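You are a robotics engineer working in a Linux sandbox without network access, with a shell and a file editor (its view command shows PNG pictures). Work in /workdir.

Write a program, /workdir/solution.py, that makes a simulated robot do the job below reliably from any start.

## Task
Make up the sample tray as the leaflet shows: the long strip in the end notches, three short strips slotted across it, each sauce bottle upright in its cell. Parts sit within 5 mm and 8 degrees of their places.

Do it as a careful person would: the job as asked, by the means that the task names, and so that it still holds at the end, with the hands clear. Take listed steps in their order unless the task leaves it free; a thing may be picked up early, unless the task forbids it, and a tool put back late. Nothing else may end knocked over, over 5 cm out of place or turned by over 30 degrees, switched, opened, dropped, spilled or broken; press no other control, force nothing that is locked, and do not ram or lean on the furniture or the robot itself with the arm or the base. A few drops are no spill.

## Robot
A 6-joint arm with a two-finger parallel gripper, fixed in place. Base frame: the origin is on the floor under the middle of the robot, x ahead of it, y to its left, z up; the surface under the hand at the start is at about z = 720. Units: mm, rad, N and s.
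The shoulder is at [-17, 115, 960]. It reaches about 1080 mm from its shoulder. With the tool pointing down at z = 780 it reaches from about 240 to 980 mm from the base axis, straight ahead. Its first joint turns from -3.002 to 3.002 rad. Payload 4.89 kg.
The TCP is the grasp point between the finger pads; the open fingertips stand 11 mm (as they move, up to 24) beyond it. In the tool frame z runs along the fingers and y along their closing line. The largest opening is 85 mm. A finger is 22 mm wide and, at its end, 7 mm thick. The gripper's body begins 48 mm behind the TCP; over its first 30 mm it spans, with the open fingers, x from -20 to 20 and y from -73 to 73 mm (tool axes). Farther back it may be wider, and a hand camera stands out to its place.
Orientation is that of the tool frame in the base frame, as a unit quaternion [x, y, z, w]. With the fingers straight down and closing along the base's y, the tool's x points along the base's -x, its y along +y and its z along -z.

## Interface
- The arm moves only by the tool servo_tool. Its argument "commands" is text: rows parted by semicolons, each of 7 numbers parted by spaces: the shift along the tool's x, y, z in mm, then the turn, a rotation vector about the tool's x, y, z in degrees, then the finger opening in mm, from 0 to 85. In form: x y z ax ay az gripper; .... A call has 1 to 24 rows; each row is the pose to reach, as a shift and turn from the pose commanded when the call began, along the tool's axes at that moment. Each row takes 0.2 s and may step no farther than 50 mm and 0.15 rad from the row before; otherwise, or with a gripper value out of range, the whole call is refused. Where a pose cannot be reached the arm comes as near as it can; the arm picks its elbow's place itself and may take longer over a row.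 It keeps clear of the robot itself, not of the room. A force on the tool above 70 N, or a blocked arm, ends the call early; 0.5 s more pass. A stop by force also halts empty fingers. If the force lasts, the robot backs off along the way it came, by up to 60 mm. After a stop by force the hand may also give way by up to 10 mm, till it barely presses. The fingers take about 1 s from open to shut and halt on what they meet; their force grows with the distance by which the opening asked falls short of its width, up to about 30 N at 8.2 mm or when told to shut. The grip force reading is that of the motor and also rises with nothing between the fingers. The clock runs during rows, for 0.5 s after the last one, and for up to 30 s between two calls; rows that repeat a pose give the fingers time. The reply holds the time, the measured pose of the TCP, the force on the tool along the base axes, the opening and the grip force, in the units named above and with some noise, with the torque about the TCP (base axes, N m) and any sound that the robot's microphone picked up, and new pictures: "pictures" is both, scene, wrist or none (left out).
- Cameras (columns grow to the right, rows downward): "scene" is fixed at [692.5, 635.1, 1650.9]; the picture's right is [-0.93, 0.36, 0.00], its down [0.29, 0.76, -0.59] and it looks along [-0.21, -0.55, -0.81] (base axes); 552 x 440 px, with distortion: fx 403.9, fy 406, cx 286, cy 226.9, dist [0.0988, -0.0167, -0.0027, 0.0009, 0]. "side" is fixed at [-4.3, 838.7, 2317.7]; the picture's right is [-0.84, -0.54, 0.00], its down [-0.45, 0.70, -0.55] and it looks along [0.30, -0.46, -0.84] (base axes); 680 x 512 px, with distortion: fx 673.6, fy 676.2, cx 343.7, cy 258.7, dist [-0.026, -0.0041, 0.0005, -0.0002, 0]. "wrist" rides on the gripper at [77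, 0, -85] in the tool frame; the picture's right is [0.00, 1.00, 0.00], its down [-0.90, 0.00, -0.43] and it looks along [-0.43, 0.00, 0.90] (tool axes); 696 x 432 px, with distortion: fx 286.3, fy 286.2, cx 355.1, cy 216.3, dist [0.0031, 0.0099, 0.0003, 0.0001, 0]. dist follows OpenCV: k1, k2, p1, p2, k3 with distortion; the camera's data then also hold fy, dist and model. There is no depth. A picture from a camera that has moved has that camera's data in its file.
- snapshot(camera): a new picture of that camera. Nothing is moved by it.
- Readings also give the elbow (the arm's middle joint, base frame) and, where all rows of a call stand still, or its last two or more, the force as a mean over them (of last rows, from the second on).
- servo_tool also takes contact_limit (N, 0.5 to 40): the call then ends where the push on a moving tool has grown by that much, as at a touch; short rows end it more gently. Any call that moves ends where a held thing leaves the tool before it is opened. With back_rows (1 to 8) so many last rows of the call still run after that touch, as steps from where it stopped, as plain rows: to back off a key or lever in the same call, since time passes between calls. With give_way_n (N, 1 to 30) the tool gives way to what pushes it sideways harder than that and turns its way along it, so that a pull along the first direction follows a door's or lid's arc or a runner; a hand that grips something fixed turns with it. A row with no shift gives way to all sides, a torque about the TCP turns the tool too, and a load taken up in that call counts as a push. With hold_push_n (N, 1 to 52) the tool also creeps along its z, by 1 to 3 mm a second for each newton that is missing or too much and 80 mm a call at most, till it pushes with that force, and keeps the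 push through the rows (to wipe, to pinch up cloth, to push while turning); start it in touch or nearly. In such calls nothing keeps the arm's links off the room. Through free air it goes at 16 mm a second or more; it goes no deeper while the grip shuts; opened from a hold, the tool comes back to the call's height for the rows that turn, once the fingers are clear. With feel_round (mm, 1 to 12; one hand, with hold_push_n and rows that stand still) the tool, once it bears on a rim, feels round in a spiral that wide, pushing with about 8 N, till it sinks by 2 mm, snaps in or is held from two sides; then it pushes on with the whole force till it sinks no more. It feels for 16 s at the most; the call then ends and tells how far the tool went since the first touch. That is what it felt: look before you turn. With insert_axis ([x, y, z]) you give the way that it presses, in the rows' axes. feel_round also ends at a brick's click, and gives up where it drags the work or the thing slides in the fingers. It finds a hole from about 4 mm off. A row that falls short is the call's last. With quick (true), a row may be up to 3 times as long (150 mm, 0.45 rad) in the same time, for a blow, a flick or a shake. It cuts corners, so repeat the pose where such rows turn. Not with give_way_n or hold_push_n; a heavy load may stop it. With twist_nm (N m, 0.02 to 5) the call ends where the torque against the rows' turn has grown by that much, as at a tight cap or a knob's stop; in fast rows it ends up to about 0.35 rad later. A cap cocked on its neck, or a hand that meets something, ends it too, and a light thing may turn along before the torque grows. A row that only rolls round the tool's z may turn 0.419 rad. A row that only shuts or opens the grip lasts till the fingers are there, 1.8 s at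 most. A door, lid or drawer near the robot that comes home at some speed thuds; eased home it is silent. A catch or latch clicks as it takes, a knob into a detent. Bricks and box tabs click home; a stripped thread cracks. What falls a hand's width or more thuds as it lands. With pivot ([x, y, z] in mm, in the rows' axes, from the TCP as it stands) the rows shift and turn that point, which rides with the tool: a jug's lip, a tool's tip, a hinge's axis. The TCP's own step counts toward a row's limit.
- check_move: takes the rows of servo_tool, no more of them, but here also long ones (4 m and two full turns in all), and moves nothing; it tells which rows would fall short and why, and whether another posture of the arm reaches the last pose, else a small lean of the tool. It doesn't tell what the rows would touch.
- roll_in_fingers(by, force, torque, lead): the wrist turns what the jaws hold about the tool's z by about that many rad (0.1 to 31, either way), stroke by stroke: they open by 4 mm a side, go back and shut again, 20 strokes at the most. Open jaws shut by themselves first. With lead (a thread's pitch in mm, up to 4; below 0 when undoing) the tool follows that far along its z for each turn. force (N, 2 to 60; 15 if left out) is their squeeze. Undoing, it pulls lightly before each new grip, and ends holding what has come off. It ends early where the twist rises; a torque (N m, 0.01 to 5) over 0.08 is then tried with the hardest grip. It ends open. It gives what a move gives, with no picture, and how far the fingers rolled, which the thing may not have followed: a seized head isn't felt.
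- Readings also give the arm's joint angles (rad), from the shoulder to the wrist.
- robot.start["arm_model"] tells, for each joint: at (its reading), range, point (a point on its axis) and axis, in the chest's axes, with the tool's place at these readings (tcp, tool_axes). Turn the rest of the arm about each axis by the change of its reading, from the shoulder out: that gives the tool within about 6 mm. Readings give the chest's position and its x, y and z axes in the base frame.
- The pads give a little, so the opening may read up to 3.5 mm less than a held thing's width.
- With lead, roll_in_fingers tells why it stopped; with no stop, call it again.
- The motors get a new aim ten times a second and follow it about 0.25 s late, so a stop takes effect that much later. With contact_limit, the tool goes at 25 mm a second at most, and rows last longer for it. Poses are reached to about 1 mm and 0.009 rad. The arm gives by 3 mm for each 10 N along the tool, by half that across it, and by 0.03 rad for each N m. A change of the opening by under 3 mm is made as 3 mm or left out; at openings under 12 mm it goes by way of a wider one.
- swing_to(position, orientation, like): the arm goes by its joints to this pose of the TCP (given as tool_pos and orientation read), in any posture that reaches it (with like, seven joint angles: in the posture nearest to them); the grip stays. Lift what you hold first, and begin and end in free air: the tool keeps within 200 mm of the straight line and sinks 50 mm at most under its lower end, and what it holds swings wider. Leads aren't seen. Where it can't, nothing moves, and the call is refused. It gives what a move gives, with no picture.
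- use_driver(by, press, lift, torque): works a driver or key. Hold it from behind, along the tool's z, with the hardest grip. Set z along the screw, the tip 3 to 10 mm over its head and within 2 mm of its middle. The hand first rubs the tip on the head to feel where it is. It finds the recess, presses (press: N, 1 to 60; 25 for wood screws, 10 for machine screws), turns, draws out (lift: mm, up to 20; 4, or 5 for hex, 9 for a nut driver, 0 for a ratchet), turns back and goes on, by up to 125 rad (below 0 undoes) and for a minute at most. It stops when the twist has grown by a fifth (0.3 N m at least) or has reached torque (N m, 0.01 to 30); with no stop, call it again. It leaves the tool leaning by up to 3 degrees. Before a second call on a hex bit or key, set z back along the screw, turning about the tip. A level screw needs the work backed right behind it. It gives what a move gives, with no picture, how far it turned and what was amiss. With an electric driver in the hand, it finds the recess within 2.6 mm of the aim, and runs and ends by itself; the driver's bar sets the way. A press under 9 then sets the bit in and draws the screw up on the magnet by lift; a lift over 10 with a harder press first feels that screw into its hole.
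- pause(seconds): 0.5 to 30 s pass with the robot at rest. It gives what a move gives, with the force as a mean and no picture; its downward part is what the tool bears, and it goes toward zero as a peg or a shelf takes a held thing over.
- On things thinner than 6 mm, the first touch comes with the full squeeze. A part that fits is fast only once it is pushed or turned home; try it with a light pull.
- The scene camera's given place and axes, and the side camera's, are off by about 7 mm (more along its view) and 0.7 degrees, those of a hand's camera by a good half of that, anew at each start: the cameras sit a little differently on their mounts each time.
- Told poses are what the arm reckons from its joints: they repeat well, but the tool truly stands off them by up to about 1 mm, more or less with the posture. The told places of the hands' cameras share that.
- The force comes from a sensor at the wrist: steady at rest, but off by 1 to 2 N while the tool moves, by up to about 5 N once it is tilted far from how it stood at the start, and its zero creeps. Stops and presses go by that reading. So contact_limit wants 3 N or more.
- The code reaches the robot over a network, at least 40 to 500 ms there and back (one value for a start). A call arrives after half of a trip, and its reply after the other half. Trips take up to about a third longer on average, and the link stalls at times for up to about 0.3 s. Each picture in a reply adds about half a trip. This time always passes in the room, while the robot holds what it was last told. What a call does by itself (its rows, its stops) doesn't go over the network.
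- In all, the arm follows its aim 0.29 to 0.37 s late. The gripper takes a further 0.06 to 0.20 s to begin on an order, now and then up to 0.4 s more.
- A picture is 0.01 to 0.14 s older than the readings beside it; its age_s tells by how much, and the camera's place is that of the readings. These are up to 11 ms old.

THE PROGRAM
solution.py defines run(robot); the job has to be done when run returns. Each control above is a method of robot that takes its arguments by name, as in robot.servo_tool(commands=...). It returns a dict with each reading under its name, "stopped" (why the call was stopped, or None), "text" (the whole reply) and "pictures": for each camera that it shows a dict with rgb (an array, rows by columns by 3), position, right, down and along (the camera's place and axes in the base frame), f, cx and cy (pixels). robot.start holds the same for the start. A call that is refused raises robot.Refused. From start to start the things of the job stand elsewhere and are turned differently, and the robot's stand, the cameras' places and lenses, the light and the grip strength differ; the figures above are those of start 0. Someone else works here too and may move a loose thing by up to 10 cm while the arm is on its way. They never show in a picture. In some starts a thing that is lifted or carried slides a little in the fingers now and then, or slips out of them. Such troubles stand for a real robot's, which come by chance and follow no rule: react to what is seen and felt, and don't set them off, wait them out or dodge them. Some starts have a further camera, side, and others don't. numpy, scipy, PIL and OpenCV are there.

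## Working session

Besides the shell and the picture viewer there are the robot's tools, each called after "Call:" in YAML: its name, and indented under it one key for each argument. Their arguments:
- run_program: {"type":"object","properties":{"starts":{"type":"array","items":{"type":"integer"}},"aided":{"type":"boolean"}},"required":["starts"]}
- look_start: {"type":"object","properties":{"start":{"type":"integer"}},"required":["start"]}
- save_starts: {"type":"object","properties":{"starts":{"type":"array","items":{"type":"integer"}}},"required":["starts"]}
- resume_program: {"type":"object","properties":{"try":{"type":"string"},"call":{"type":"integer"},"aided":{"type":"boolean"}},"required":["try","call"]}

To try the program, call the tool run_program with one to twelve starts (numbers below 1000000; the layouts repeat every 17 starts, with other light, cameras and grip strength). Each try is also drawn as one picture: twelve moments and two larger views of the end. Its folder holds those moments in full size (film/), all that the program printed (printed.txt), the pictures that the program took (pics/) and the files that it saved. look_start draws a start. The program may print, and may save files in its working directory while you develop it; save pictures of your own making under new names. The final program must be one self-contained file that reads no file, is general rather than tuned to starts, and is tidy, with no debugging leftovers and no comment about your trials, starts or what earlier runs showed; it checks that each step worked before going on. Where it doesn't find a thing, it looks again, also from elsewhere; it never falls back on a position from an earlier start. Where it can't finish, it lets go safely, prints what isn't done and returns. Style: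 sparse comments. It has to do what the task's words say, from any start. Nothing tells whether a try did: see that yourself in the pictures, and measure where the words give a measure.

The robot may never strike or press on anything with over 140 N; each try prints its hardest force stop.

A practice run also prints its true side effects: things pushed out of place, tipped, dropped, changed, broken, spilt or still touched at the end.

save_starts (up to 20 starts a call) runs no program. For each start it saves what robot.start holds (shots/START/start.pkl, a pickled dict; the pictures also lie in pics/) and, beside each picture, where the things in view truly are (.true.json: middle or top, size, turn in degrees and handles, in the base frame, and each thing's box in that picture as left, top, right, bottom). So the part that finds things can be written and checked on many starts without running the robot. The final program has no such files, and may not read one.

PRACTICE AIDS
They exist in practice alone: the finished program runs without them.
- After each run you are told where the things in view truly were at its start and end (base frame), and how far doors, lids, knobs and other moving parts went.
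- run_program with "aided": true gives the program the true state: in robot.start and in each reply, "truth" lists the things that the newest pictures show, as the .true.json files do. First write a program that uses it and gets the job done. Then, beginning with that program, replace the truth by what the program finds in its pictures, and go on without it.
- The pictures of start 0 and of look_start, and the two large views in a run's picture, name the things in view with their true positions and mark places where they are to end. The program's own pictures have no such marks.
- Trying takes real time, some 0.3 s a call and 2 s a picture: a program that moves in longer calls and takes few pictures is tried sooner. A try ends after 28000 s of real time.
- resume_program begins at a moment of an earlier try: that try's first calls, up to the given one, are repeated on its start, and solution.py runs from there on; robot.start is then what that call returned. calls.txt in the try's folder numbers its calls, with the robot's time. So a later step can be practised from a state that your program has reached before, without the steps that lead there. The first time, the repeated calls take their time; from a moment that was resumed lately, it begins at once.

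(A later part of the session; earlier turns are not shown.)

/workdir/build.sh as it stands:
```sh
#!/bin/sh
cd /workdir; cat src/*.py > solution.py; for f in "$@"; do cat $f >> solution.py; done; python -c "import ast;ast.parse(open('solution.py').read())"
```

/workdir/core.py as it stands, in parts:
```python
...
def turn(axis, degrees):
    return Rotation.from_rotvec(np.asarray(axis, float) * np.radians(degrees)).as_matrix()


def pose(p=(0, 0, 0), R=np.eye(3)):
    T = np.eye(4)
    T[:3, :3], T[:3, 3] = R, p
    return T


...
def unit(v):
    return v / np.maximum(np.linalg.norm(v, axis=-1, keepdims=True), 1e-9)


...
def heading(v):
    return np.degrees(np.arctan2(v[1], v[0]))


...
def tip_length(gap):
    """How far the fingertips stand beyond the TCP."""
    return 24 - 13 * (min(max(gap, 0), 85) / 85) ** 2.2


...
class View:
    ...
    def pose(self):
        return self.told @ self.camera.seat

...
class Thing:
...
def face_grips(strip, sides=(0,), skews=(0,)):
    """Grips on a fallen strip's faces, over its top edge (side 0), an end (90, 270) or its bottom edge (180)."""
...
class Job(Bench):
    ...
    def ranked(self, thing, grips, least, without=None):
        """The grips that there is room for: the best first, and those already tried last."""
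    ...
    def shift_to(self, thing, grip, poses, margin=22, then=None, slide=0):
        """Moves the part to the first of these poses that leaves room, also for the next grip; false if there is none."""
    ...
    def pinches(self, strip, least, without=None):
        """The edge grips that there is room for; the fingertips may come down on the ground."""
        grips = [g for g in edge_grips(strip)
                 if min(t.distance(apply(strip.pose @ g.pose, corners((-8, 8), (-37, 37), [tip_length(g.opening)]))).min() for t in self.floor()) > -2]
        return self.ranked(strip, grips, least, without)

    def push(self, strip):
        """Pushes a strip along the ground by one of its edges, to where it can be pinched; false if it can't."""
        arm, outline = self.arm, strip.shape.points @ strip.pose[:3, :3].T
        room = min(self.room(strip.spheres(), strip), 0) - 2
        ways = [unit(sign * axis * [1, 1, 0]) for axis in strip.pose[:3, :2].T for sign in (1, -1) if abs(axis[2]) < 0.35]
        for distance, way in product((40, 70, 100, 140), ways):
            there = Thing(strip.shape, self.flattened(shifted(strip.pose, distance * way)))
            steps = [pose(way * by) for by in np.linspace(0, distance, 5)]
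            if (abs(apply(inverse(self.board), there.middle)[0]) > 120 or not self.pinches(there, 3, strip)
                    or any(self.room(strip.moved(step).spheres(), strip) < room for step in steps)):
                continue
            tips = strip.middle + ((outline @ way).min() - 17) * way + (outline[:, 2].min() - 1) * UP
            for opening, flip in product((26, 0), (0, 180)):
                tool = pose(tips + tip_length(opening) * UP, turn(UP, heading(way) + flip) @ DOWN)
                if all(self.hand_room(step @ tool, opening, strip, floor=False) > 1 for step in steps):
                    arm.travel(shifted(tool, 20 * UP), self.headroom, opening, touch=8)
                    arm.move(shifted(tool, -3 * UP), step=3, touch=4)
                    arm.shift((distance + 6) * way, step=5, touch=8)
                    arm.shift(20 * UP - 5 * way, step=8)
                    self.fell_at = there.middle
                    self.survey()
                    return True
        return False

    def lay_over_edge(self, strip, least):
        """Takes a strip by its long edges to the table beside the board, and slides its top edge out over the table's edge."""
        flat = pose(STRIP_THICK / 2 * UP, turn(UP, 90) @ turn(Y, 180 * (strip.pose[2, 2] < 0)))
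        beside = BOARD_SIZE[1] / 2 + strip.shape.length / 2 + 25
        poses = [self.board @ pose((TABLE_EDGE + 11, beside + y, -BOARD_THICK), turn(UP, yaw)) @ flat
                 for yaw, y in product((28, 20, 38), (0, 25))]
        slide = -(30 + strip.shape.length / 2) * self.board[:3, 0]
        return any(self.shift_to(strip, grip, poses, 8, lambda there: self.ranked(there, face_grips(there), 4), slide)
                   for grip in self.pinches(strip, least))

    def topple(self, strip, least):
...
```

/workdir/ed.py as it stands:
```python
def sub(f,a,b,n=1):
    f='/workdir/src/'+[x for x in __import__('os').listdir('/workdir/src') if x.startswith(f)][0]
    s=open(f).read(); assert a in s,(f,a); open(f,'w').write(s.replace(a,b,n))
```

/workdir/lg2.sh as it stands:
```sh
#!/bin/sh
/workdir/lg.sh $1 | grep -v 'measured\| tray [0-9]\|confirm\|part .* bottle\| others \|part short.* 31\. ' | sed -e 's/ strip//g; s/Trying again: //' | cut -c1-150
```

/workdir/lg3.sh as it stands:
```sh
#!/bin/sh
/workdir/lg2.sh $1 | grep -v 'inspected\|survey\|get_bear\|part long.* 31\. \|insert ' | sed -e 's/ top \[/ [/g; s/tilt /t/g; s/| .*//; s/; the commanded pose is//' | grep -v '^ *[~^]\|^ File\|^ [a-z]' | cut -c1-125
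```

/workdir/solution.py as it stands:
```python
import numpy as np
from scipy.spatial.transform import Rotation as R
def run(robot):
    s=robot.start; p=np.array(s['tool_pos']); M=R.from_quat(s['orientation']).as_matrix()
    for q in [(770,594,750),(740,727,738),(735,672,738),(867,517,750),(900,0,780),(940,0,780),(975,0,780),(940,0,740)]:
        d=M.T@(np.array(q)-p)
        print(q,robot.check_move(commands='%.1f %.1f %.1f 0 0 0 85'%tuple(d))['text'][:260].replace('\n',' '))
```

Call:
run_program:
  starts: [7]
  aided: true

```text
start 7: the program ran to its end; ended at 2 s after 8 calls; force stops 0; side effects: none; picture: runs/028_start7/film.png
truly, at the start (base frame, mm): long divider strip middle [765.0, 417.0, 763.0], turned 0.0 degrees; short divider strip middle [735.0, 467.0, 763.0], turned 0.0 degrees; short divider strip middle [735.0, 517.0, 763.0], turned 0.0 degrees; short divider strip middle [735.0, 567.0, 763.0], turned 0.0 degrees; red sauce bottle middle [840.0, -8.0, 794.0], turned -90.0 degrees; yellow sauce bottle middle [636.0, -86.0, 794.0], turned -26.0 degrees; green sauce bottle middle [647.0, -216.0, 794.0], turned 33.0 degrees; white sauce bottle middle [638.0, 14.0, 794.0], turned 104.0 degrees; red sauce bottle middle [784.0, -308.0, 740.0], turned -3.0 degrees; yellow sauce bottle middle [840.0, -88.0, 794.0], turned -90.0 degrees; green sauce bottle middle [713.0, -112.0, 794.0], turned 82.0 degrees; white sauce bottle middle [702.0, 61.0, 794.0], turned 83.0 degrees; bottle work board middle [775.0, 182.0, 733.0], turned -90.0 degrees; white sample tray middle [800.0, 182.0, 753.0], turned -90.0 degrees
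truly, at the end (base frame, mm): long divider strip middle [765.0, 417.0, 763.0], turned 0.0 degrees; short divider strip middle [735.0, 467.0, 763.0], turned 0.0 degrees; short divider strip middle [735.0, 517.0, 763.0], turned 0.0 degrees; short divider strip middle [735.0, 567.0, 763.0], turned 0.0 degrees; red sauce bottle middle [840.0, -8.0, 794.0], turned -90.0 degrees; yellow sauce bottle middle [636.0, -86.0, 794.0], turned -26.0 degrees; green sauce bottle middle [647.0, -216.0, 794.0], turned 33.0 degrees; white sauce bottle middle [638.0, 14.0, 794.0], turned 104.0 degrees; red sauce bottle middle [784.0, -308.0, 740.0], turned -3.0 degrees; yellow sauce bottle middle [840.0, -88.0, 794.0], turned -90.0 degrees; green sauce bottle middle [713.0, -112.0, 794.0], turned 82.0 degrees; white sauce bottle middle [702.0, 61.0, 794.0], turned 83.0 degrees; bottle work board middle [775.0, 182.0, 733.0], turned -90.0 degrees; white sample tray middle [800.0, 182.0, 753.0], turned -90.0 degrees
(770, 594, 750) every row is in reach
(740, 727, 738) would fall short: row 1 (row 1: joint 3 at its end (1 is at the shoulder); short by 84.0 mm and 0.0 rad; no clear posture reaches the last pose from here)
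(735, 672, 738) would fall short: row 1 (row 1: joint 3 at its end (1 is at the shoulder); short by 32.0 mm and 0.0 rad; no clear posture reaches the last pose from here; it does with the tool turned by [0.367, -0.367, 0.0] rad about the base axes)
(867, 517, 750) would fall short: row 1 (row 1: joint 3 at its end (1 is at the shoulder); short by 37.0 mm and 0.0 rad; no clear posture reaches the last pose from here; it does with the tool turned by [0.367, -0.367, 0.0] rad about the base axes)
(900, 0, 780) every row is in reach
(940, 0, 780) every row is in reach
(975, 0, 780) every row is in reach
(940, 0, 740) every row is in reach
```

```bash
cd /workdir; ./build.sh; python - <<'E'
from ed import sub
sub('f','''        slide = -(30 + strip.shape.length / 2) * self.board[:3, 0]
        return any(self.shift_to(strip, grip, poses, 8, lambda there: self.ranked(there, face_grips(there), 4), slide)
                   for grip in self.pinches(strip, least))
''','''        poses = [T for T in poses if self.ranked(Thing(strip.shape, T), face_grips(Thing(strip.shape, T)), 4, strip)]
        return any(self.shift_to(strip, grip, poses, 8, slide=-stretch * self.board[:3, 0])
                   for stretch, grip in product((100, 65, 30), self.pinches(strip, least)))
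''')
sub('f','''            for opening, flip in product((26, 0), (0, 180)):
                tool = pose(tips + tip_length(opening) * UP, turn(UP, heading(way) + flip) @ DOWN)
''','''            for (opening, lean), flip in product(((26, 0), (0, 0), (0, 30)), (0, 180)):
                R = turn(unit(np.cross(tips, UP)), lean) @ turn(UP, heading(way) + flip) @ DOWN
                tool = pose(tips - tip_length(opening) * R[:, 2], R)
''')
E
for r in 027_start7 027_start10 ; do python t37.py 50 $r & done; wait;  for r in 027_start11 027_start32; do python t37.py 50 $r & done; wait
```

```text
027_start10 [724. 132.] {'none': 1, 'edge': 48, 'push': 1} ['noneS[110 490 -10] y-67']
027_start7 [775. 182.] {'none': 4, 'edge': 35, 'push': 11} ['noneS[110 490 -11] y-67', 'noneS[ 75 386   1] y-79', 'noneS[ -2 478 -11] y-151', 'noneS[ 93 399   1] y-83']
027_start11 [624. 182.] {'none': 1, 'edge': 48, 'push': 1} ['noneS[110 490 -11] y-67']
027_start32 [ 605. -349.] {'none': 1, 'edge': 47, 'edge-5': 2} ['noneS[110 490 -11] y-67', 'edge-5S[-24 261  15] y82', 'edge-5S[-72 357  15] y-97']
```

```bash
cd /workdir; python mock.py 020_start14 026_start5 | cut -c1-170; ./build.sh tail.py drop2.py
```

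```text
020_start14 12
short strip at [-40. 384.  31.] open 20 along 0 room 19.0 toolz [-0. -0. -1.] | -19,384@37 46,168@37 46,168@85 45,47@85 45,47@73 45,47@73 | room 14 reach 1 wall 157 t 0.4
red bottle at [ -83. -157.   62.] open 48 along 109 room 37.8 toolz [-0. -0. -1.] | 130,-251@20 109,45@20 109,45@86 48,70@86 48,70@85 48,70@85 48,72@0 48,69@0 48,70@0 | r
yellow bottle at [ -81. -266.   62.] open 48 along 109 room 26.3 toolz [-0.  0. -1.] | 4,-125@20 4,-125@86 48,23@86 48,23@85 48,23@85 48,25@0 48,22@0 48,23@0 | room 10 re
green bottle at [ -20. -270.   62.] open 48 along 109 room 45.4 toolz [-0.  0. -1.] | 4,-125@20 4,-125@86 48,-23@86 48,-23@85 48,-23@85 48,-21@0 48,-24@0 48,-23@0 | room 
white bottle at [-97. -70.  62.] open 48 along 109 room 71.2 toolz [-0. -0. -1.] | -37,-125@20 -37,-125@86 48,-70@86 48,-70@85 48,-70@85 48,-68@0 48,-71@0 48,-70@0 | room
white bottle at [  72. -137.   62.] open 48 along 109 room 21.7 toolz [-0.  0. -1.] | -37,-251@20 -59,45@20 -59,45@86 1,70@86 1,70@85 1,70@85 1,72@0 1,69@0 1,70@0 | room 
yellow bottle at [ -73. -342.   62.] open 48 along 109 room 85.9 toolz [-0.  0. -1.] | -59,-48@20 -59,-48@86 1,-23@86 1,-23@85 1,-23@85 1,-21@0 1,-24@0 1,-23@0 | room 16 
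red bottle at [ -66. -504.    8.] open 47 along 6 room 4.3 toolz [ 0.2 -0.7 -0.7] | -81,-449@50 -79,-251@50 -79,-251@67 -64,-205@68 -64,-205@25 | room 23 reach 1 wall 114
red bottle at [ -25. -245.   20.] open 57 along 50 room 2.3 toolz [-0.5  0.5 -0.7] | -33,-236@73 -22,-242@47 -22,-242@24 | room 49 reach 1 wall 71 t 0.3
red bottle at [ -25. -245.   62.] open 48 along 109 room 85.9 toolz [-0. -0. -1.] | -23,-131@19 -23,-131@85 1,-70@85 1,-70@85 1,-70@85 1,-68@0 1,-71@0 1,-70@0 | room 16 r
green bottle at [ -21. -499.    8.] open 57 along 45 room 2.4 toolz [-0.  -0.2 -1. ] | -20,-481@20 -24,-228@20 -24,-228@25 | room 47 reach 1 wall 28 t 0.3
green bottle at [ -25. -245.   20.] open 57 along 50 room 2.3 toolz [-0.   0.7 -0.7] | -24,-232@91 -21,-244@65 -21,-244@24 | room 70 reach 1 wall 51 t 0.3
green bottle at [ -25. -245.   62.] open 48 along 109 room 85.9 toolz [-0.  0. -1.] | -37,-209@20 -64,23@19 -64,23@85 1,23@85 1,23@85 1,23@85 1,25@0 1,22@0 1,23@0 | room 
026_start5 12
short strip at [-40. 384.  31.] open 20 along 0 room 19.0 toolz [-0. -0. -1.] | -19,384@37 46,167@38 46,167@86 45,46@86 45,46@74 45,46@74 | room 14 reach 1 wall 157 t 0.3
red bottle at [-93.  -1.  62.] open 48 along 109 room 34.4 toolz [-0. -0. -1.] | -92,-1@86 48,70@86 48,70@85 48,70@85 48,71@0 48,68@0 48,70@0 | room 24 reach 1 wall 162 t
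yellow bottle at [ -29. -165.   62.] open 48 along 109 room 53.5 toolz [-0.  0. -1.] | 129,-126@20 109,-1@20 109,-1@86 48,23@86 48,23@85 48,23@85 48,24@0 48,21@0 48,23@0 
green bottle at [ -20. -270.   62.] open 48 along 109 room 67.6 toolz [-0.  0. -1.] | 129,-126@20 109,-48@20 109,-48@86 48,-23@86 48,-23@85 48,-23@85 48,-22@0 48,-25@0 48
white bottle at [-127.  -76.   62.] open 48 along 109 room 85.9 toolz [-0. -0. -1.] | -38,-125@20 -38,-125@86 48,-70@86 48,-70@85 48,-70@85 48,-69@0 48,-72@0 48,-70@0 | r
white bottle at [-140.   86.   62.] open 48 along 109 room 85.9 toolz [-0. -0. -1.] | -64,70@20 -64,70@86 1,70@86 1,70@85 1,70@85 1,72@0 1,69@0 1,70@0 | room 21 reach 1 w
green bottle at [ -66. -442.   50.] open 48 along 109 room 54.8 toolz [ 0. -0. -1.] | -65,-442@20 -59,-1@20 -59,-1@86 1,23@86 1,23@85 1,23@85 1,25@0 1,22@0 1,23@0 | room 
yellow bottle at [-142. -280.   62.] open 48 along 109 room 85.9 toolz [-0. -0. -1.] | -38,-251@20 -59,-48@20 -59,-48@86 1,-23@86 1,-23@85 1,-23@85 1,-21@0 1,-24@0 1,-23@
red bottle at [  15. -406.   62.] open 48 along 109 room 53.9 toolz [-0.  0. -1.] | 3,-125@20 3,-125@86 1,-70@86 1,-70@85 1,-70@85 1,-68@0 1,-71@0 1,-70@0 | room 10 reach
```

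Call:
run_program:
  starts: [7,10,16,32]
  aided: true

```text
start 7: the program ran to its end; ended at 1197 s after 453 calls; force stops 0; side effects: none; picture: runs/029_start7/film.png
truly, at the start (base frame, mm): long divider strip middle [765.0, 417.0, 763.0], turned 0.0 degrees; short divider strip middle [735.0, 467.0, 763.0], turned 0.0 degrees; short divider strip middle [735.0, 517.0, 763.0], turned 0.0 degrees; short divider strip middle [735.0, 567.0, 763.0], turned 0.0 degrees; red sauce bottle middle [840.0, -8.0, 794.0], turned -90.0 degrees; yellow sauce bottle middle [636.0, -86.0, 794.0], turned -26.0 degrees; green sauce bottle middle [647.0, -216.0, 794.0], turned 33.0 degrees; white sauce bottle middle [638.0, 14.0, 794.0], turned 104.0 degrees; red sauce bottle middle [784.0, -308.0, 740.0], turned -3.0 degrees; yellow sauce bottle middle [840.0, -88.0, 794.0], turned -90.0 degrees; green sauce bottle middle [713.0, -112.0, 794.0], turned 82.0 degrees; white sauce bottle middle [702.0, 61.0, 794.0], turned 83.0 degrees; bottle work board middle [775.0, 182.0, 733.0], turned -90.0 degrees; white sample tray middle [800.0, 182.0, 753.0], turned -90.0 degrees
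truly, at the end (base frame, mm): long divider strip middle [714.0, 659.0, 729.0], turned -41.0 degrees; short divider strip middle [735.0, 467.0, 763.0], turned 0.0 degrees; short divider strip middle [735.0, 517.0, 763.0], turned 0.0 degrees; short divider strip middle [735.0, 567.0, 763.0], turned 0.0 degrees; red sauce bottle middle [840.0, -8.0, 794.0], turned -90.0 degrees; yellow sauce bottle middle [636.0, -86.0, 794.0], turned -26.0 degrees; green sauce bottle middle [647.0, -216.0, 794.0], turned 33.0 degrees; white sauce bottle middle [638.0, 14.0, 794.0], turned 104.0 degrees; red sauce bottle middle [784.0, -308.0, 740.0], turned -3.0 degrees; yellow sauce bottle middle [840.0, -88.0, 794.0], turned -90.0 degrees; green sauce bottle middle [713.0, -112.0, 794.0], turned 82.0 degrees; white sauce bottle middle [702.0, 61.0, 794.0], turned 83.0 degrees; lid left corner tab middle [575.0, 897.0, 644.0], turned to -0.0 degrees (shut 85.0, open 0.0); lid left corner tab middle [575.0, 898.0, 634.0], turned to -0.1 degrees (shut 85.0, open 0.0); lid front flap middle [431.0, 892.0, 644.0], turned to 16.5 degrees (shut 74.0, open 0.0); lid front flap middle [432.0, 890.0, 639.0], turned to 9.6 degrees (shut 74.0, open 0.0)
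truly, parts that move: lid left corner tab turns from 85 (shut) to 0 (open) degrees: -0 at the start, -0 to -0 on the way, -0 at the end; lid left corner tab turns from 85 (shut) to 0 (open) degrees: -0.1 at the start, -0.1 to -0.1 on the way, -0.1 at the end; lid front flap turns from 74 (shut) to 0 (open) degrees: 16.5 at the start, 16.5 to 16.5 on the way, 16.5 at the end; lid front flap turns from 74 (shut) to 0 (open) degrees: 9.6 at the start, 9.6 to 9.6 on the way, 9.6 at the end; lid left corner tab turns from 85 (shut) to 0 (open) degrees: -0 at the start, -0 to -0 on the way, -0 at the end; lid front flap turns from 74 (shut) to 0 (open) degrees: 16.5 at the start, 16.5 to 16.5 on the way, 16.5 at the end; lid left corner tab turns from 85 (shut) to 0 (open) degrees: -0.1 at the start, -0.1 to -0.1 on the way, -0.1 at the end; lid left corner tab turns from 85 (shut) to 0 (open) degrees: 0 at the start, 0 to 0 on the way, 0 at the end
Trying again: forced drop
Trying again: forced drop
Trying again: there is no room to take the long strip
Trying again: there is no room to take the long strip
Trying again: there is no room to take the long strip
mmands="; ".join(" ".join(f"{v:.3f}" for v in row) for row in rows), **options))
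              ~~~~~~~~~~~~~~~~~~~~~^^^^^^^^^^^^^^^^^^^^^^^^^^^^^^^^^^^^^^^^^^^^^^^^^^^^^^^^^^^^^^^^^^^^^^^^^^^^^^^^^^
  File "solution.py", line 1604, in _servo
    return self.keep(self.r.servo_tool(**k), k)
           ~~~~~~~~~^^^^^^^^^^^^^^^^^^^^^^^^^^^
  File "solution.py", line 1571, in _limit
    if len(REC) > MAX_CALLS or time.process_time() > 500: raise RuntimeError('too many calls')
                                                          ^^^^^^^^^^^^^^^^^^^^^^^^^^^^^^^^^^^^
RuntimeError: too many calls

start 10: the program ran to its end; ended at 489 s after 208 calls; force stops 0; side effects: none; picture: runs/029_start10/film.png
truly, at the start (base frame, mm): long divider strip middle [715.0, 367.0, 763.0], turned 0.0 degrees; short divider strip middle [685.0, 417.0, 763.0], turned 0.0 degrees; short divider strip middle [685.0, 467.0, 763.0], turned 0.0 degrees; short divider strip middle [685.0, 517.0, 763.0], turned 0.0 degrees; red sauce bottle middle [790.0, -58.0, 794.0], turned -90.0 degrees; yellow sauce bottle middle [698.0, -66.0, 794.0], turned -171.0 degrees; green sauce bottle middle [611.0, -283.0, 794.0], turned -52.0 degrees; white sauce bottle middle [715.0, -1.0, 794.0], turned 0.0 degrees; red sauce bottle middle [714.0, -202.0, 794.0], turned -32.0 degrees; yellow sauce bottle middle [790.0, -138.0, 794.0], turned -90.0 degrees; green sauce bottle middle [705.0, -138.0, 794.0], turned -90.0 degrees; white sauce bottle middle [641.0, 62.0, 794.0], turned -11.0 degrees
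truly, at the end (base frame, mm): long divider strip middle [748.0, 132.0, 765.0], turned 90.0 degrees; short divider strip middle [748.0, 84.0, 765.0], turned 0.0 degrees; short divider strip middle [748.0, 131.0, 765.0], turned 0.0 degrees; short divider strip middle [748.0, 179.0, 765.0], turned 0.0 degrees; red sauce bottle middle [790.0, -58.0, 794.0], turned -90.0 degrees; yellow sauce bottle middle [698.0, -66.0, 794.0], turned -171.0 degrees; green sauce bottle middle [611.0, -283.0, 794.0], turned -52.0 degrees; white sauce bottle middle [715.0, -1.0, 794.0], turned 0.0 degrees; red sauce bottle middle [714.0, -202.0, 794.0], turned -32.0 degrees; yellow sauce bottle middle [790.0, -138.0, 794.0], turned -90.0 degrees; green sauce bottle middle [705.0, -138.0, 794.0], turned -90.0 degrees; white sauce bottle middle [641.0, 62.0, 794.0], turned -11.0 degrees; white sample tray middle [748.0, 131.0, 753.0], turned -90.0 degrees; bottle work board middle [725.0, 132.0, 733.0], turned -90.0 degrees; rubber ball middle [810.0, -218.0, 754.0], turned -90.0 degrees; sample tray leaflet middle [1120.0, 93.0, 853.0], turned -70.0 degrees
truly, parts that move: lid left corner tab turns from 85 (shut) to 0 (open) degrees: -0 at the start, -0 to -0 on the way, -0 at the end; lid left corner tab turns from 85 (shut) to 0 (open) degrees: -0 at the start, -0 to -0 on the way, -0 at the end; lid left corner tab turns from 85 (shut) to 0 (open) degrees: -0 at the start, -0 to -0 on the way, -0 at the end; lid left corner tab turns from 85 (shut) to 0 (open) degrees: -0.1 at the start, -0.1 to -0.1 on the way, -0.1 at the end; lid left corner tab turns from 85 (shut) to 0 (open) degrees: -0.1 at the start, -0.1 to -0.1 on the way, -0.1 at the end; lid left corner tab turns from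 85 (shut) to 0 (open) degrees: 0 at the start, 0 to 0 on the way, 0 at the end; lid front flap turns from 74 (shut) to 0 (open) degrees: 16.5 at the start, 16.5 to 16.5 on the way, 16.5 at the end; lid front flap turns from 74 (shut) to 0 (open) degrees: 9.6 at the start, 9.6 to 9.6 on the way, 9.6 at the end
Trying again: forced drop
Trying again: forced drop
done early

start 16: the program ran to its end; ended at 1112 s after 450 calls; force stops 0; side effects: none; picture: runs/029_start16/film.png
truly, at the start (base frame, mm): long divider strip middle [715.0, 367.0, 763.0], turned 0.0 degrees; short divider strip middle [685.0, 417.0, 763.0], turned 0.0 degrees; short divider strip middle [685.0, 467.0, 763.0], turned 0.0 degrees; short divider strip middle [685.0, 517.0, 763.0], turned 0.0 degrees; red sauce bottle middle [790.0, -58.0, 794.0], turned -90.0 degrees; yellow sauce bottle middle [614.0, -125.0, 794.0], turned -173.0 degrees; green sauce bottle middle [607.0, -252.0, 794.0], turned 151.0 degrees; white sauce bottle middle [614.0, -61.0, 794.0], turned 18.0 degrees; red sauce bottle middle [683.0, -239.0, 794.0], turned 77.0 degrees; yellow sauce bottle middle [790.0, -138.0, 794.0], turned -90.0 degrees; green sauce bottle middle [705.0, -138.0, 794.0], turned -90.0 degrees; white sauce bottle middle [631.0, 67.0, 794.0], turned 9.0 degrees; white sample tray middle [750.0, 132.0, 753.0], turned -90.0 degrees; bottle work board middle [725.0, 132.0, 733.0], turned -90.0 degrees
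truly, at the end (base frame, mm): long divider strip middle [752.0, 132.0, 765.0], turned 89.0 degrees; short divider strip middle [752.0, 132.0, 765.0], turned -1.0 degrees; short divider strip middle [753.0, 180.0, 765.0], turned 0.0 degrees; short divider strip middle [752.0, 85.0, 765.0], turned -1.0 degrees; red sauce bottle middle [790.0, -60.0, 794.0], turned -90.0 degrees; yellow sauce bottle middle [614.0, -127.0, 794.0], turned -173.0 degrees; green sauce bottle middle [607.0, -254.0, 794.0], turned 151.0 degrees; white sauce bottle middle [614.0, -63.0, 794.0], turned 18.0 degrees; red sauce bottle middle [683.0, -241.0, 794.0], turned 77.0 degrees; yellow sauce bottle middle [790.0, -140.0, 794.0], turned -90.0 degrees; green sauce bottle middle [705.0, -140.0, 794.0], turned -90.0 degrees; white sauce bottle middle [631.0, 65.0, 794.0], turned 9.0 degrees; white sample tray middle [752.0, 132.0, 753.0], turned -91.0 degrees; bottle work board middle [725.0, 130.0, 733.0], turned -90.0 degrees; rubber ball middle [810.0, -220.0, 754.0], turned -90.0 degrees; sample tray leaflet middle [1076.0, 198.0, 853.0], turned -108.0 degrees
truly, parts that move: lid left corner tab turns from 85 (shut) to 0 (open) degrees: -0 at the start, -0 to -0 on the way, -0 at the end; lid left corner tab turns from 85 (shut) to 0 (open) degrees: -0 at the start, -0 to -0 on the way, -0 at the end; lid left corner tab turns from 85 (shut) to 0 (open) degrees: -0.1 at the start, -0.1 to -0.1 on the way, -0.1 at the end; lid left corner tab turns from 85 (shut) to 0 (open) degrees: -0.1 at the start, -0.1 to -0.1 on the way, -0.1 at the end; lid front flap turns from 74 (shut) to 0 (open) degrees: 16.5 at the start, 16.5 to 16.5 on the way, 16.5 at the end; lid front flap turns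 from 74 (shut) to 0 (open) degrees: 9.6 at the start, 9.6 to 9.6 on the way, 9.6 at the end; lid left corner tab turns from 85 (shut) to 0 (open) degrees: 0 at the start, 0 to 0 on the way, 0 at the end
Trying again: forced drop
Trying again: forced drop
Trying again: stopped in row 4: the held thing left the tool; the commanded pose is now th
Trying again: no short strip is to be seen
Trying again: the fingers missed the short strip
done early

start 32: the program ran to its end; ended at 721 s after 296 calls; force stops 0; side effects: none; picture: runs/029_start32/film.png
truly, at the start (base frame, mm): long divider strip middle [765.0, -175.0, 763.0], turned -45.0 degrees; short divider strip middle [779.0, -119.0, 763.0], turned -45.0 degrees; short divider strip middle [815.0, -83.0, 763.0], turned -45.0 degrees; short divider strip middle [850.0, -48.0, 763.0], turned -45.0 degrees; red sauce bottle middle [515.0, -260.0, 794.0], turned 46.0 degrees; yellow sauce bottle middle [341.0, -465.0, 794.0], turned -135.0 degrees; green sauce bottle middle [258.0, -525.0, 794.0], turned -29.0 degrees; white sauce bottle middle [456.0, -347.0, 794.0], turned 27.0 degrees; red sauce bottle middle [230.0, -674.0, 740.0], turned 137.0 degrees; yellow sauce bottle middle [544.0, -489.0, 794.0], turned 123.0 degrees; green sauce bottle middle [453.0, -485.0, 794.0], turned -47.0 degrees; white sauce bottle middle [583.0, -214.0, 794.0], turned 101.0 degrees
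truly, at the end (base frame, mm): long divider strip middle [623.0, -366.0, 765.0], turned 45.0 degrees; short divider strip middle [590.0, -399.0, 765.0], turned -45.0 degrees; short divider strip middle [623.0, -366.0, 765.0], turned -45.0 degrees; short divider strip middle [657.0, -333.0, 765.0], turned -45.0 degrees; red sauce bottle middle [515.0, -260.0, 794.0], turned 46.0 degrees; yellow sauce bottle middle [341.0, -465.0, 794.0], turned -135.0 degrees; green sauce bottle middle [258.0, -525.0, 794.0], turned -29.0 degrees; white sauce bottle middle [456.0, -347.0, 794.0], turned 27.0 degrees; red sauce bottle middle [230.0, -674.0, 740.0], turned 137.0 degrees; yellow sauce bottle middle [544.0, -489.0, 794.0], turned 123.0 degrees; green sauce bottle middle [453.0, -485.0, 794.0], turned -47.0 degrees; white sauce bottle middle [583.0, -214.0, 794.0], turned 101.0 degrees; white sample tray middle [623.0, -366.0, 753.0], turned -135.0 degrees; bottle work board middle [606.0, -349.0, 733.0], turned -135.0 degrees; rubber ball middle [419.0, -656.0, 754.0], turned -135.0 degrees; sample tray leaflet middle [818.0, -648.0, 853.0], turned -115.0 degrees
truly, parts that move: lid left corner tab turns from 85 (shut) to 0 (open) degrees: -0 at the start, -0 to -0 on the way, -0 at the end; lid front flap turns from 74 (shut) to 0 (open) degrees: 16.5 at the start, 16.5 to 16.5 on the way, 16.5 at the end; lid front flap turns from 74 (shut) to 0 (open) degrees: 9.6 at the start, 9.6 to 9.6 on the way, 9.6 at the end; lid left flap turns from 73 (shut) to 0 (open) degrees: 16.5 at the start, 16.5 to 16.5 on the way, 16.5 at the end; lid front flap turns from 74 (shut) to 0 (open) degrees: 4.6 at the start, 4.6 to 4.6 on the way, 4.6 at the end; lid left corner tab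 turns from 85 (shut) to 0 (open) degrees: -0 at the start, -0 to -0 on the way, -0 at the end; lid left corner tab turns from 85 (shut) to 0 (open) degrees: -0 at the start, -0 to -0 on the way, -0 at the end; lid left corner tab turns from 85 (shut) to 0 (open) degrees: -0.1 at the start, -0.1 to -0.1 on the way, -0.1 at the end
Trying again: forced drop
Trying again: forced drop
done early
```

```bash
cd /workdir; cat > lg4.sh <<'E'
#!/bin/sh
/workdir/lg3.sh $1 | grep -v 's_in\| topple\| lay_over_edge\|lay_out\|set_down' | sed 's/ err .*//; s/ F \[.*gap/ g/; s/ strip//' | awk '{k=$0; sub(/^ *[0-9]+ +/,"",k); if (k!=last) print; last=k}' | head -${2:-60}
E
chmod +x lg4.sh; echo 7; ./lg4.sh 029_start7 28; echo 16; ./lg4.sh 029_start16 90
```

```text
7
 14 take long [ -9.4 235. 31. ] s=0.63
 21 FORCED ['lon [56 40 40] t71']
 22 stop forced drop tcp [ 25.5 0.1 123.4] g 0.0
 22 PRINT forced drop
 43 examined long [55.6 40. 40.7] [ 79 -52 33] s=0.40
 49 examined long [55.6 40. 40.7] [ 79 -52 33] s=0.41
 49 grip open 68 along 16 toolz [ 4. 1. -9.]
 49 take long [55.6 40. 40.7] [ 79 -52 33] s=0.41
 59 stop row 11 touch tcp [-67.9 462.4 7.8] g 58.0
 70 examined long [-162.4 544.3 -10.5] [-94 -35 0] s=0.44
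 70 grip open 28 along 0 toolz [9. 3. 0.]
 70 take long [-162.4 544.3 -10.5] [-94 -35 0] s=0.44
 77 FORCED ['lon [-61 477 -3] t94']
 78 stop forced drop tcp [-78.8 462.3 145.5] g 0.0
 78 PRINT forced drop
102 examined long [-60.6 477.5 -2.4] [66 75 -4] s=0.38
110 examined long [-60.6 477.6 -2.4] [66 75 -3] s=0.39
110 push long [-60.6 477.6 -2.4] [66 75 -3] s=0.39
110 PRINT there is no room to take the long
131 examined long [-60.8 477.5 -2.1] [66 75 -3] s=0.39
139 examined long [-60.6 477.4 -2.2] [66 75 -4] s=0.38
139 push long [-60.6 477.4 -2.2] [66 75 -4] s=0.38
139 PRINT there is no room to take the long
160 examined long [-60.7 477.6 -2.2] [66 75 -4] s=0.38
168 examined long [-60.7 477.6 -2.2] [66 75 -4] s=0.39
168 push long [-60.7 477.6 -2.2] [66 75 -4] s=0.39
168 PRINT there is no room to take the long
189 examined long [-60.6 477.5 -2.3] [66 75 -4] s=0.39
16
 14 take long [ -9.9 235.2 31. ] s=0.67
 25 stop row 19 touch tcp [25. -0.1 58.8] g 2.8
 32 take short [-39.8 285. 31. ] s=0.64
 38 FORCED ['sho [-10 125 1] t90']
 39 stop forced drop tcp [ 19.1 80.6 140.7] g 0.0
 39 PRINT forced drop
 58 examined short [ -8.5 125.7 1.5] [ 3 -100 0] s=0.29
 61 take short [-40. 335.3 31. ] s=0.58
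 68 FORCED ['sho [ 10 267 15] t90']
 69 stop forced drop tcp [ 30.6 218.6 110.9] g 0.0
 69 PRINT forced drop
 93 examined short [ 10.8 266.9 17.3] [ -6 -100 3] s=0.33
 96 take short [-40. 385. 31.] s=0.59
116 examined short [ 10.9 266.8 17.2] [ -7 -100 3] s=0.32
116 grip open 68 along 16 toolz [ 0. -0. -10.]
116 take short [ 10.9 266.8 17.2] [ -7 -100 3] s=0.32
121 stop row 4: the held thing left the tool tcp [ 49.2 264.4 59.9] g 56.4
146 examined short [ 9.9 267. 16.4] [ -10 -100 1] s=0.32
152 examined short [ 10. 267.2 16.5] [ -10 -100 1] s=0.32
152 push short [ 10. 267.2 16.5] [ -10 -100 1] s=0.32
156 stop row 4 touch tcp [ 12.8 305.2 34.3] g 26.0
177 examined short [ 9.3 264. 16.7] [-11 -99 0] s=0.30
183 examined short [ 9.5 263.7 16.1] [-10 -99 -1] s=0.31
183 push short [ 9.5 263.7 16.1] [-10 -99 -1] s=0.31
211 examined short [ -9.1 123.4 1.5] [ 1 -100 0] s=0.29
217 examined short [ -9.1 123.8 1.5] [ 2 -100 0] s=0.29
217 grip open 68 along 16 toolz [ -0. 0. -10.]
217 take short [ -9.1 123.8 1.5] [ 2 -100 0] s=0.29
220 stop row 14 touch tcp [-45.7 123.1 17.6] g 68.0
227 stop row 10 touch tcp [-81.8 523. 8.8] g 58.0
237 examined short [-163.3 490.9 -10.5] [-88 -47 0] s=0.53
237 grip open 28 along 0 toolz [9. 5. 0.]
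237 take short [-163.3 490.9 -10.5] [-88 -47 0] s=0.53
248 stop row 13 touch tcp [-3.8 -1.6 97.8] g 2.8
251 stop row 9 touch tcp [-3.3 -0.6 72.3] g 2.8
253 press_home short
255 stop row 12 touch tcp [48.5 -1.1 86.6] g 0.0
258 stop row 12 touch tcp [ 4.5 -1.3 86.6] g 0.0
261 PRINT no short is to be seen
280 examined short [ 0.4 225.1 16. ] [-25 -97 1] s=0.29
286 examined short [ 0.4 225.3 16.3] [-25 -97 2] s=0.29
286 grip open 68 along 16 toolz [ -0. -0. -10.]
286 take short [ 0.4 225.3 16.3] [-25 -97 2] s=0.29
294 stop row 10 touch tcp [-69.2 500.5 8.7] g 58.0
304 examined short [-163.6 491. -10.5] [-88 -47 0] s=0.52
304 grip open 28 along 0 toolz [9. 5. 0.]
304 take short [-163.6 491. -10.5] [-88 -47 0] s=0.52
309 PRINT the fingers missed the short
332 examined short [-106.2 520.7 -10.5] [-89 -46 0] s=0.54
339 examined short [-106.3 520.8 -10.5] [-89 -46 0] s=0.54
339 push short [-106.3 520.8 -10.5] [-89 -46 0] s=0.54
342 stop row 8 touch tcp [-134.3 575.9 13.2] g 26.0
365 examined short [-88.2 485.1 -10.5] [-89 -46 0] s=0.53
372 examined short [-88. 485.1 -10.5] [-89 -46 0] s=0.55
372 push short [-88. 485.1 -10.5] [-89 -46 0] s=0.55
375 stop row 5 touch tcp [-59. 431.4 24.9] g 26.4
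402 examined short [-88.2 485.1 -10.5] [-89 -46 0] s=0.54
409 examined short [-88.1 485. -10.5] [-89 -46 0] s=0.53
409 grip open 68 along 16 toolz [ -0. 0. -10.]
409 take short [-88.1 485. -10.5] [-89 -46 0] s=0.53
412 stop row 14 touch tcp [-86.9 486. 6.2] g 68.4
418 stop row 10 touch tcp [-63.8 490.2 8.6] g 58.0
428 examined short [-160.7 488.6 -10.5] [-89 -46 0] s=0.53
428 grip open 28 along 0 toolz [9. 5. 0.]
428 take short [-160.7 488.6 -10.5] [-89 -46 0] s=0.53
449 PRINT done early
449 cpu 126 t 1111 mem 509
```

```bash
cd /workdir && ls && wc -l src/*.py && cat build.sh && cat drop2.py && cat tail.py
```

```text
build.sh
cal0.py
calls.py
core.py
dev.py
drop1.py
drop2.py
e1.py
e2.py
e3.py
e4.py
ed.py
lg.sh
lg2.sh
lg3.sh
lg4.sh
lib0.py
lib1.py
m1.py
m2.py
m3.py
mock.py
p7.py
p8.py
pics
res.py
runs
shots
solution.py
src
src_v13
src_v14
src_v20
src_v24
start0
summ.py
t1.py
t10.py
t11.py
t12.py
t13.py
t14.py
t15.py
t16.py
t17.py
t18.py
t19.py
t2.py
t20.py
t21.py
t22.py
t23.py
t24.py
t25.py
t26.py
t27.py
t28.py
t29.py
t3.py
t30.py
t31.py
t32.py
t33.py
t34.py
t35.py
t36.py
t37.py
t38.py
t4.py
t5.py
t6.py
t7.py
t8.py
t9.py
tail.py
vis0.py
x2.npy
   93 src/a_geom.py
  109 src/b_view.py
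  378 src/c_shapes.py
  136 src/d_arm.py
  383 src/e_job.py
  402 src/f_work.py
 1501 total
#!/bin/sh
cd /workdir; cat src/*.py > solution.py; for f in "$@"; do cat $f >> solution.py; done; python -c "import ast;ast.parse(open('solution.py').read())"

P_STRIP, P_BOTTLE, MOST, STOP_AFTER, MAX_CALLS = 0.5, 0.0, 2, 4, 450
P_CELL = 0
_servo_state = dict(n=0, armed=False)
def _servo(self, **k):
    job = CTX['job']; arm = job.arm; st = _servo_state
    rng = st.setdefault('rng', np.random.default_rng(int(np.sum(list(self.start['pictures'].values())[-1]['rgb'][::7, ::7]))))
    rows = [r.split() for r in k['commands'].split(';')]
    way = np.array(rows[-1][:3], float) @ arm.aim[:3, :3].T
    if P_CELL and arm.held and arm.held.is_bottle and STACK[-1:] == ['insert'] and 'contact_limit' in k and st['n'] < MOST and rng.random() < P_CELL:
        st['n'] += 1; a = rng.uniform(0, 6.3); d = rng.uniform(9, 18); x, y = d * np.cos(a), d * np.sin(a)
        self.r.servo_tool(commands='%.1f %.1f 0 0 0 0 0' % (x, y))
        self.r.servo_tool(commands='0 0 0 0 0 0 45'); self.r.pause(seconds=2)
        o = dict(self.r.servo_tool(commands='0 0 0 0 0 0 0', pictures='scene')); o['stopped'] = 'forced drop'
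        known = [t.middle for t in job.loose + job.in_tray()]
        say('FORCED', ['%s %s t%d' % (t['name'][:3], _loc(t['centre']).round().astype(int), t['tilt']) for t in o.get('truth') or [] if 'sauce' in t['name'] and all(np.linalg.norm(c - t['centre']) > 8 for c in known)])
        return self.keep(o, k)
    if arm.held and STACK[-1:] == ['insert'] and np.hypot(*way[:2]) > 50 and (arm.aim[2, 3] - arm.depth(arm.aim) > 790 or rng.random() < 0.15) and st['n'] < MOST and rng.random() < (P_BOTTLE if arm.held.is_bottle else P_STRIP):
        st['n'] += 1
        at = int(rng.integers(0, max(len(rows) - 1, 1)))
        rows = rows[:at + 3]
        for r in rows[at:]: r[6] = '40' if arm.held.is_bottle else '16'
        self.r.servo_tool(commands='; '.join(' '.join(r) for r in rows))
        o = dict(self.r.servo_tool(commands='0 0 0 0 0 0 0', pictures='scene')); o['stopped'] = 'forced drop'
        key = 'sauce' if arm.held.is_bottle else 'div'
        known = [t.middle for t in job.loose + job.in_tray()]
        say('FORCED', ['%s %s t%d' % (t['name'][:3], _loc(t['centre']).round().astype(int), t['tilt']) for t in o.get('truth') or [] if key in t['name'] and all(np.linalg.norm(c - t['centre']) > 8 for c in known)])
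        return self.keep(o, k)
    return self.keep(self.r.servo_tool(**k), k)
Proxy.servo_tool = _servo
_advance = Job.advance
class Done(Exception): pass
def _adv(self, places):
    if len(self.filled) >= STOP_AFTER: raise Done()
    return _advance(self, places)
Job.advance = _adv
_run0 = _run
def _run(robot):
    try: _run0(robot)
    except Done: print('done early')


# ================= dev tail
import pickle, time, traceback, functools, inspect as _ins, builtins
np.set_printoptions(suppress=True, precision=1, linewidth=200)
LOG, REC, STACK, CTX = [], [], [], {}
def say(*a):
    LOG.append('%3d ' % len(REC) + ' ' * len(STACK) + ' '.join(str(x) for x in a)); open('log.txt', 'a').write(LOG[-1] + '\n')
def _loc(p):
    b = CTX['job'].board
    return np.asarray(p) if b is None else apply(inverse(b), p)
def _true(th):
    tr = CTX['job'].arm.reply.get('truth') or CTX.get('truth')
    if not tr: return ''
    key = 'tray' if th.shape is TRAY else th.name.split()[0] + (' sauce' if th.is_bottle else ' div')
    m = apply(th.pose, [0, 0, 21]) if th.shape is TRAY else th.middle
    c = [t for t in tr if key in t['name']]
    if not c: return ''
    t = min(c, key=lambda t: np.linalg.norm(np.array(t['centre']) - m))
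    return 'err %s tilt %s' % (m - t['centre'], t['tilt'])
def _d(th): return '%s %s top %s s=%.2f %s' % (th.name, _loc(th.middle), (th.top * 100).round().astype(int), th.support, _true(th))
def _wrap(cls, name, after=None):
    f = getattr(cls, name)
    @functools.wraps(f)
    def g(self, *a, **k):
        if not after and name == 'take': say('grip open %.0f along %.0f toolz' % (a[1].opening, a[1].pose[2, 3]), (CTX['job'].board[:3, :3].T @ (a[0].pose @ a[1].pose)[:3, 2] * 10).round()) if not a[0].upright else 0
        if not after: say(name, *[_d(x) if isinstance(x, Thing) and x not in PLACES else x.name if isinstance(x, Thing) else '' for x in a])
        STACK.append(name)
        try: r = f(self, *a, **k)
        finally: STACK.pop()
        if after: after(self, r, *a)
        return r
    setattr(cls, name, g)
for n in 'get_bearings survey take insert set_down press_home confirm stand_up review lay_out push topple lay_over_edge'.split():
    if hasattr(Job, n): _wrap(Job, n)
_wrap(Job, 'inspect', lambda s, r, t: say('inspected', _d(t)))
_wrap(Job, 'find_parts', lambda s, r, *a: ([say('part', _d(t)) for t in s.loose], say('others', [_loc(t.pose[:3, 3]).round().tolist() for t in s.others])))
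_wrap(Job, 'fit_tray', lambda s, r, v, T, *a: say('tray', len(v), _loc(r[0][:3, 3]), 'yaw %.2f d %.1f s=%.2f' % (heading((inverse(s.board) @ r[0])[:3, 0]), apart(r[0], T), r[1]), _true(Thing(TRAY, r[0]))))
_wrap(Job, 'measure', lambda s, r, p, *a: say('measured', _d(r), 'off', s.tray[:3, :3].T @ (r.middle - p.moved(s.tray).middle)))
class Proxy:
    def __init__(s, r): s.r = r; s.start = r.start; s.Refused = r.Refused; s.keep(r.start, {})
    def keep(s, o, k):
        q = dict(o)
        if q.get('truth'): CTX['truth'] = q['truth']
        q['pictures'] = {n: dict(p, rgb=cv2.imencode('.png', p['rgb'])[1]) for n, p in (o.get('pictures') or {}).items()}
        REC.append(('/'.join(STACK), k, q))
        if o.get('stopped') or 'out of reach' in o.get('text', ''): say('stop', (o['stopped'] or o['text'][:200])[:70], 'tcp', _loc(o['tool_pos']), 'F', o['force'], 'gap', o['finger_gap'])
        return o
    def __getattr__(s, n): return lambda **k: s.keep(getattr(s.r, n)(**k), k)
_init = Job.__init__
def _new(self, robot): CTX['job'] = self; _init(self, robot)
Job.__init__ = _new
_run = run
def print(*a):
    say('PRINT', *a); CTX['n'] = CTX.get('n', 0) + 1
    if CTX['n'] < 6 or 'again' not in a[0]: builtins.print(a[0][:90])
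def run(robot):
    t0 = time.process_time()
    try: _run(Proxy(robot))
    except Exception: say(traceback.format_exc()); builtins.print(traceback.format_exc()[-600:])
    finally:
        j = CTX['job']; say('cpu %.0f t %.0f mem %d' % (time.process_time() - t0, j.arm.reply['t'], __import__('resource').getrusage(0).ru_maxrss / 1000))
        open('log.txt', 'w').write('\n'.join(LOG) + '\n')
        pickle.dump(dict(rec=REC, seat=j.arm.camera.seat, wood=j.arm.camera.wood, board=j.board, tray=j.tray), open('rec.pkl', 'wb'))
_wrap(Job, 'examine', lambda s, r, t, *a: say('examined', _d(t)))
_wrap(Job, 'strips_in', lambda s, r, *a: say('strips_in', len(a[0]), len(a[2]), ' | '.join(_d(t) for t in r[:2])))

_keep = Proxy.keep
def _limit(s, o, k):
    if len(REC) > MAX_CALLS or time.process_time() > 500: raise RuntimeError('too many calls')
    return _keep(s, o, k)
MAX_CALLS = 520
Proxy.keep = _limit
_wrap(Job, 'make_room', lambda s, r, *a: r and say('make_room'))
```

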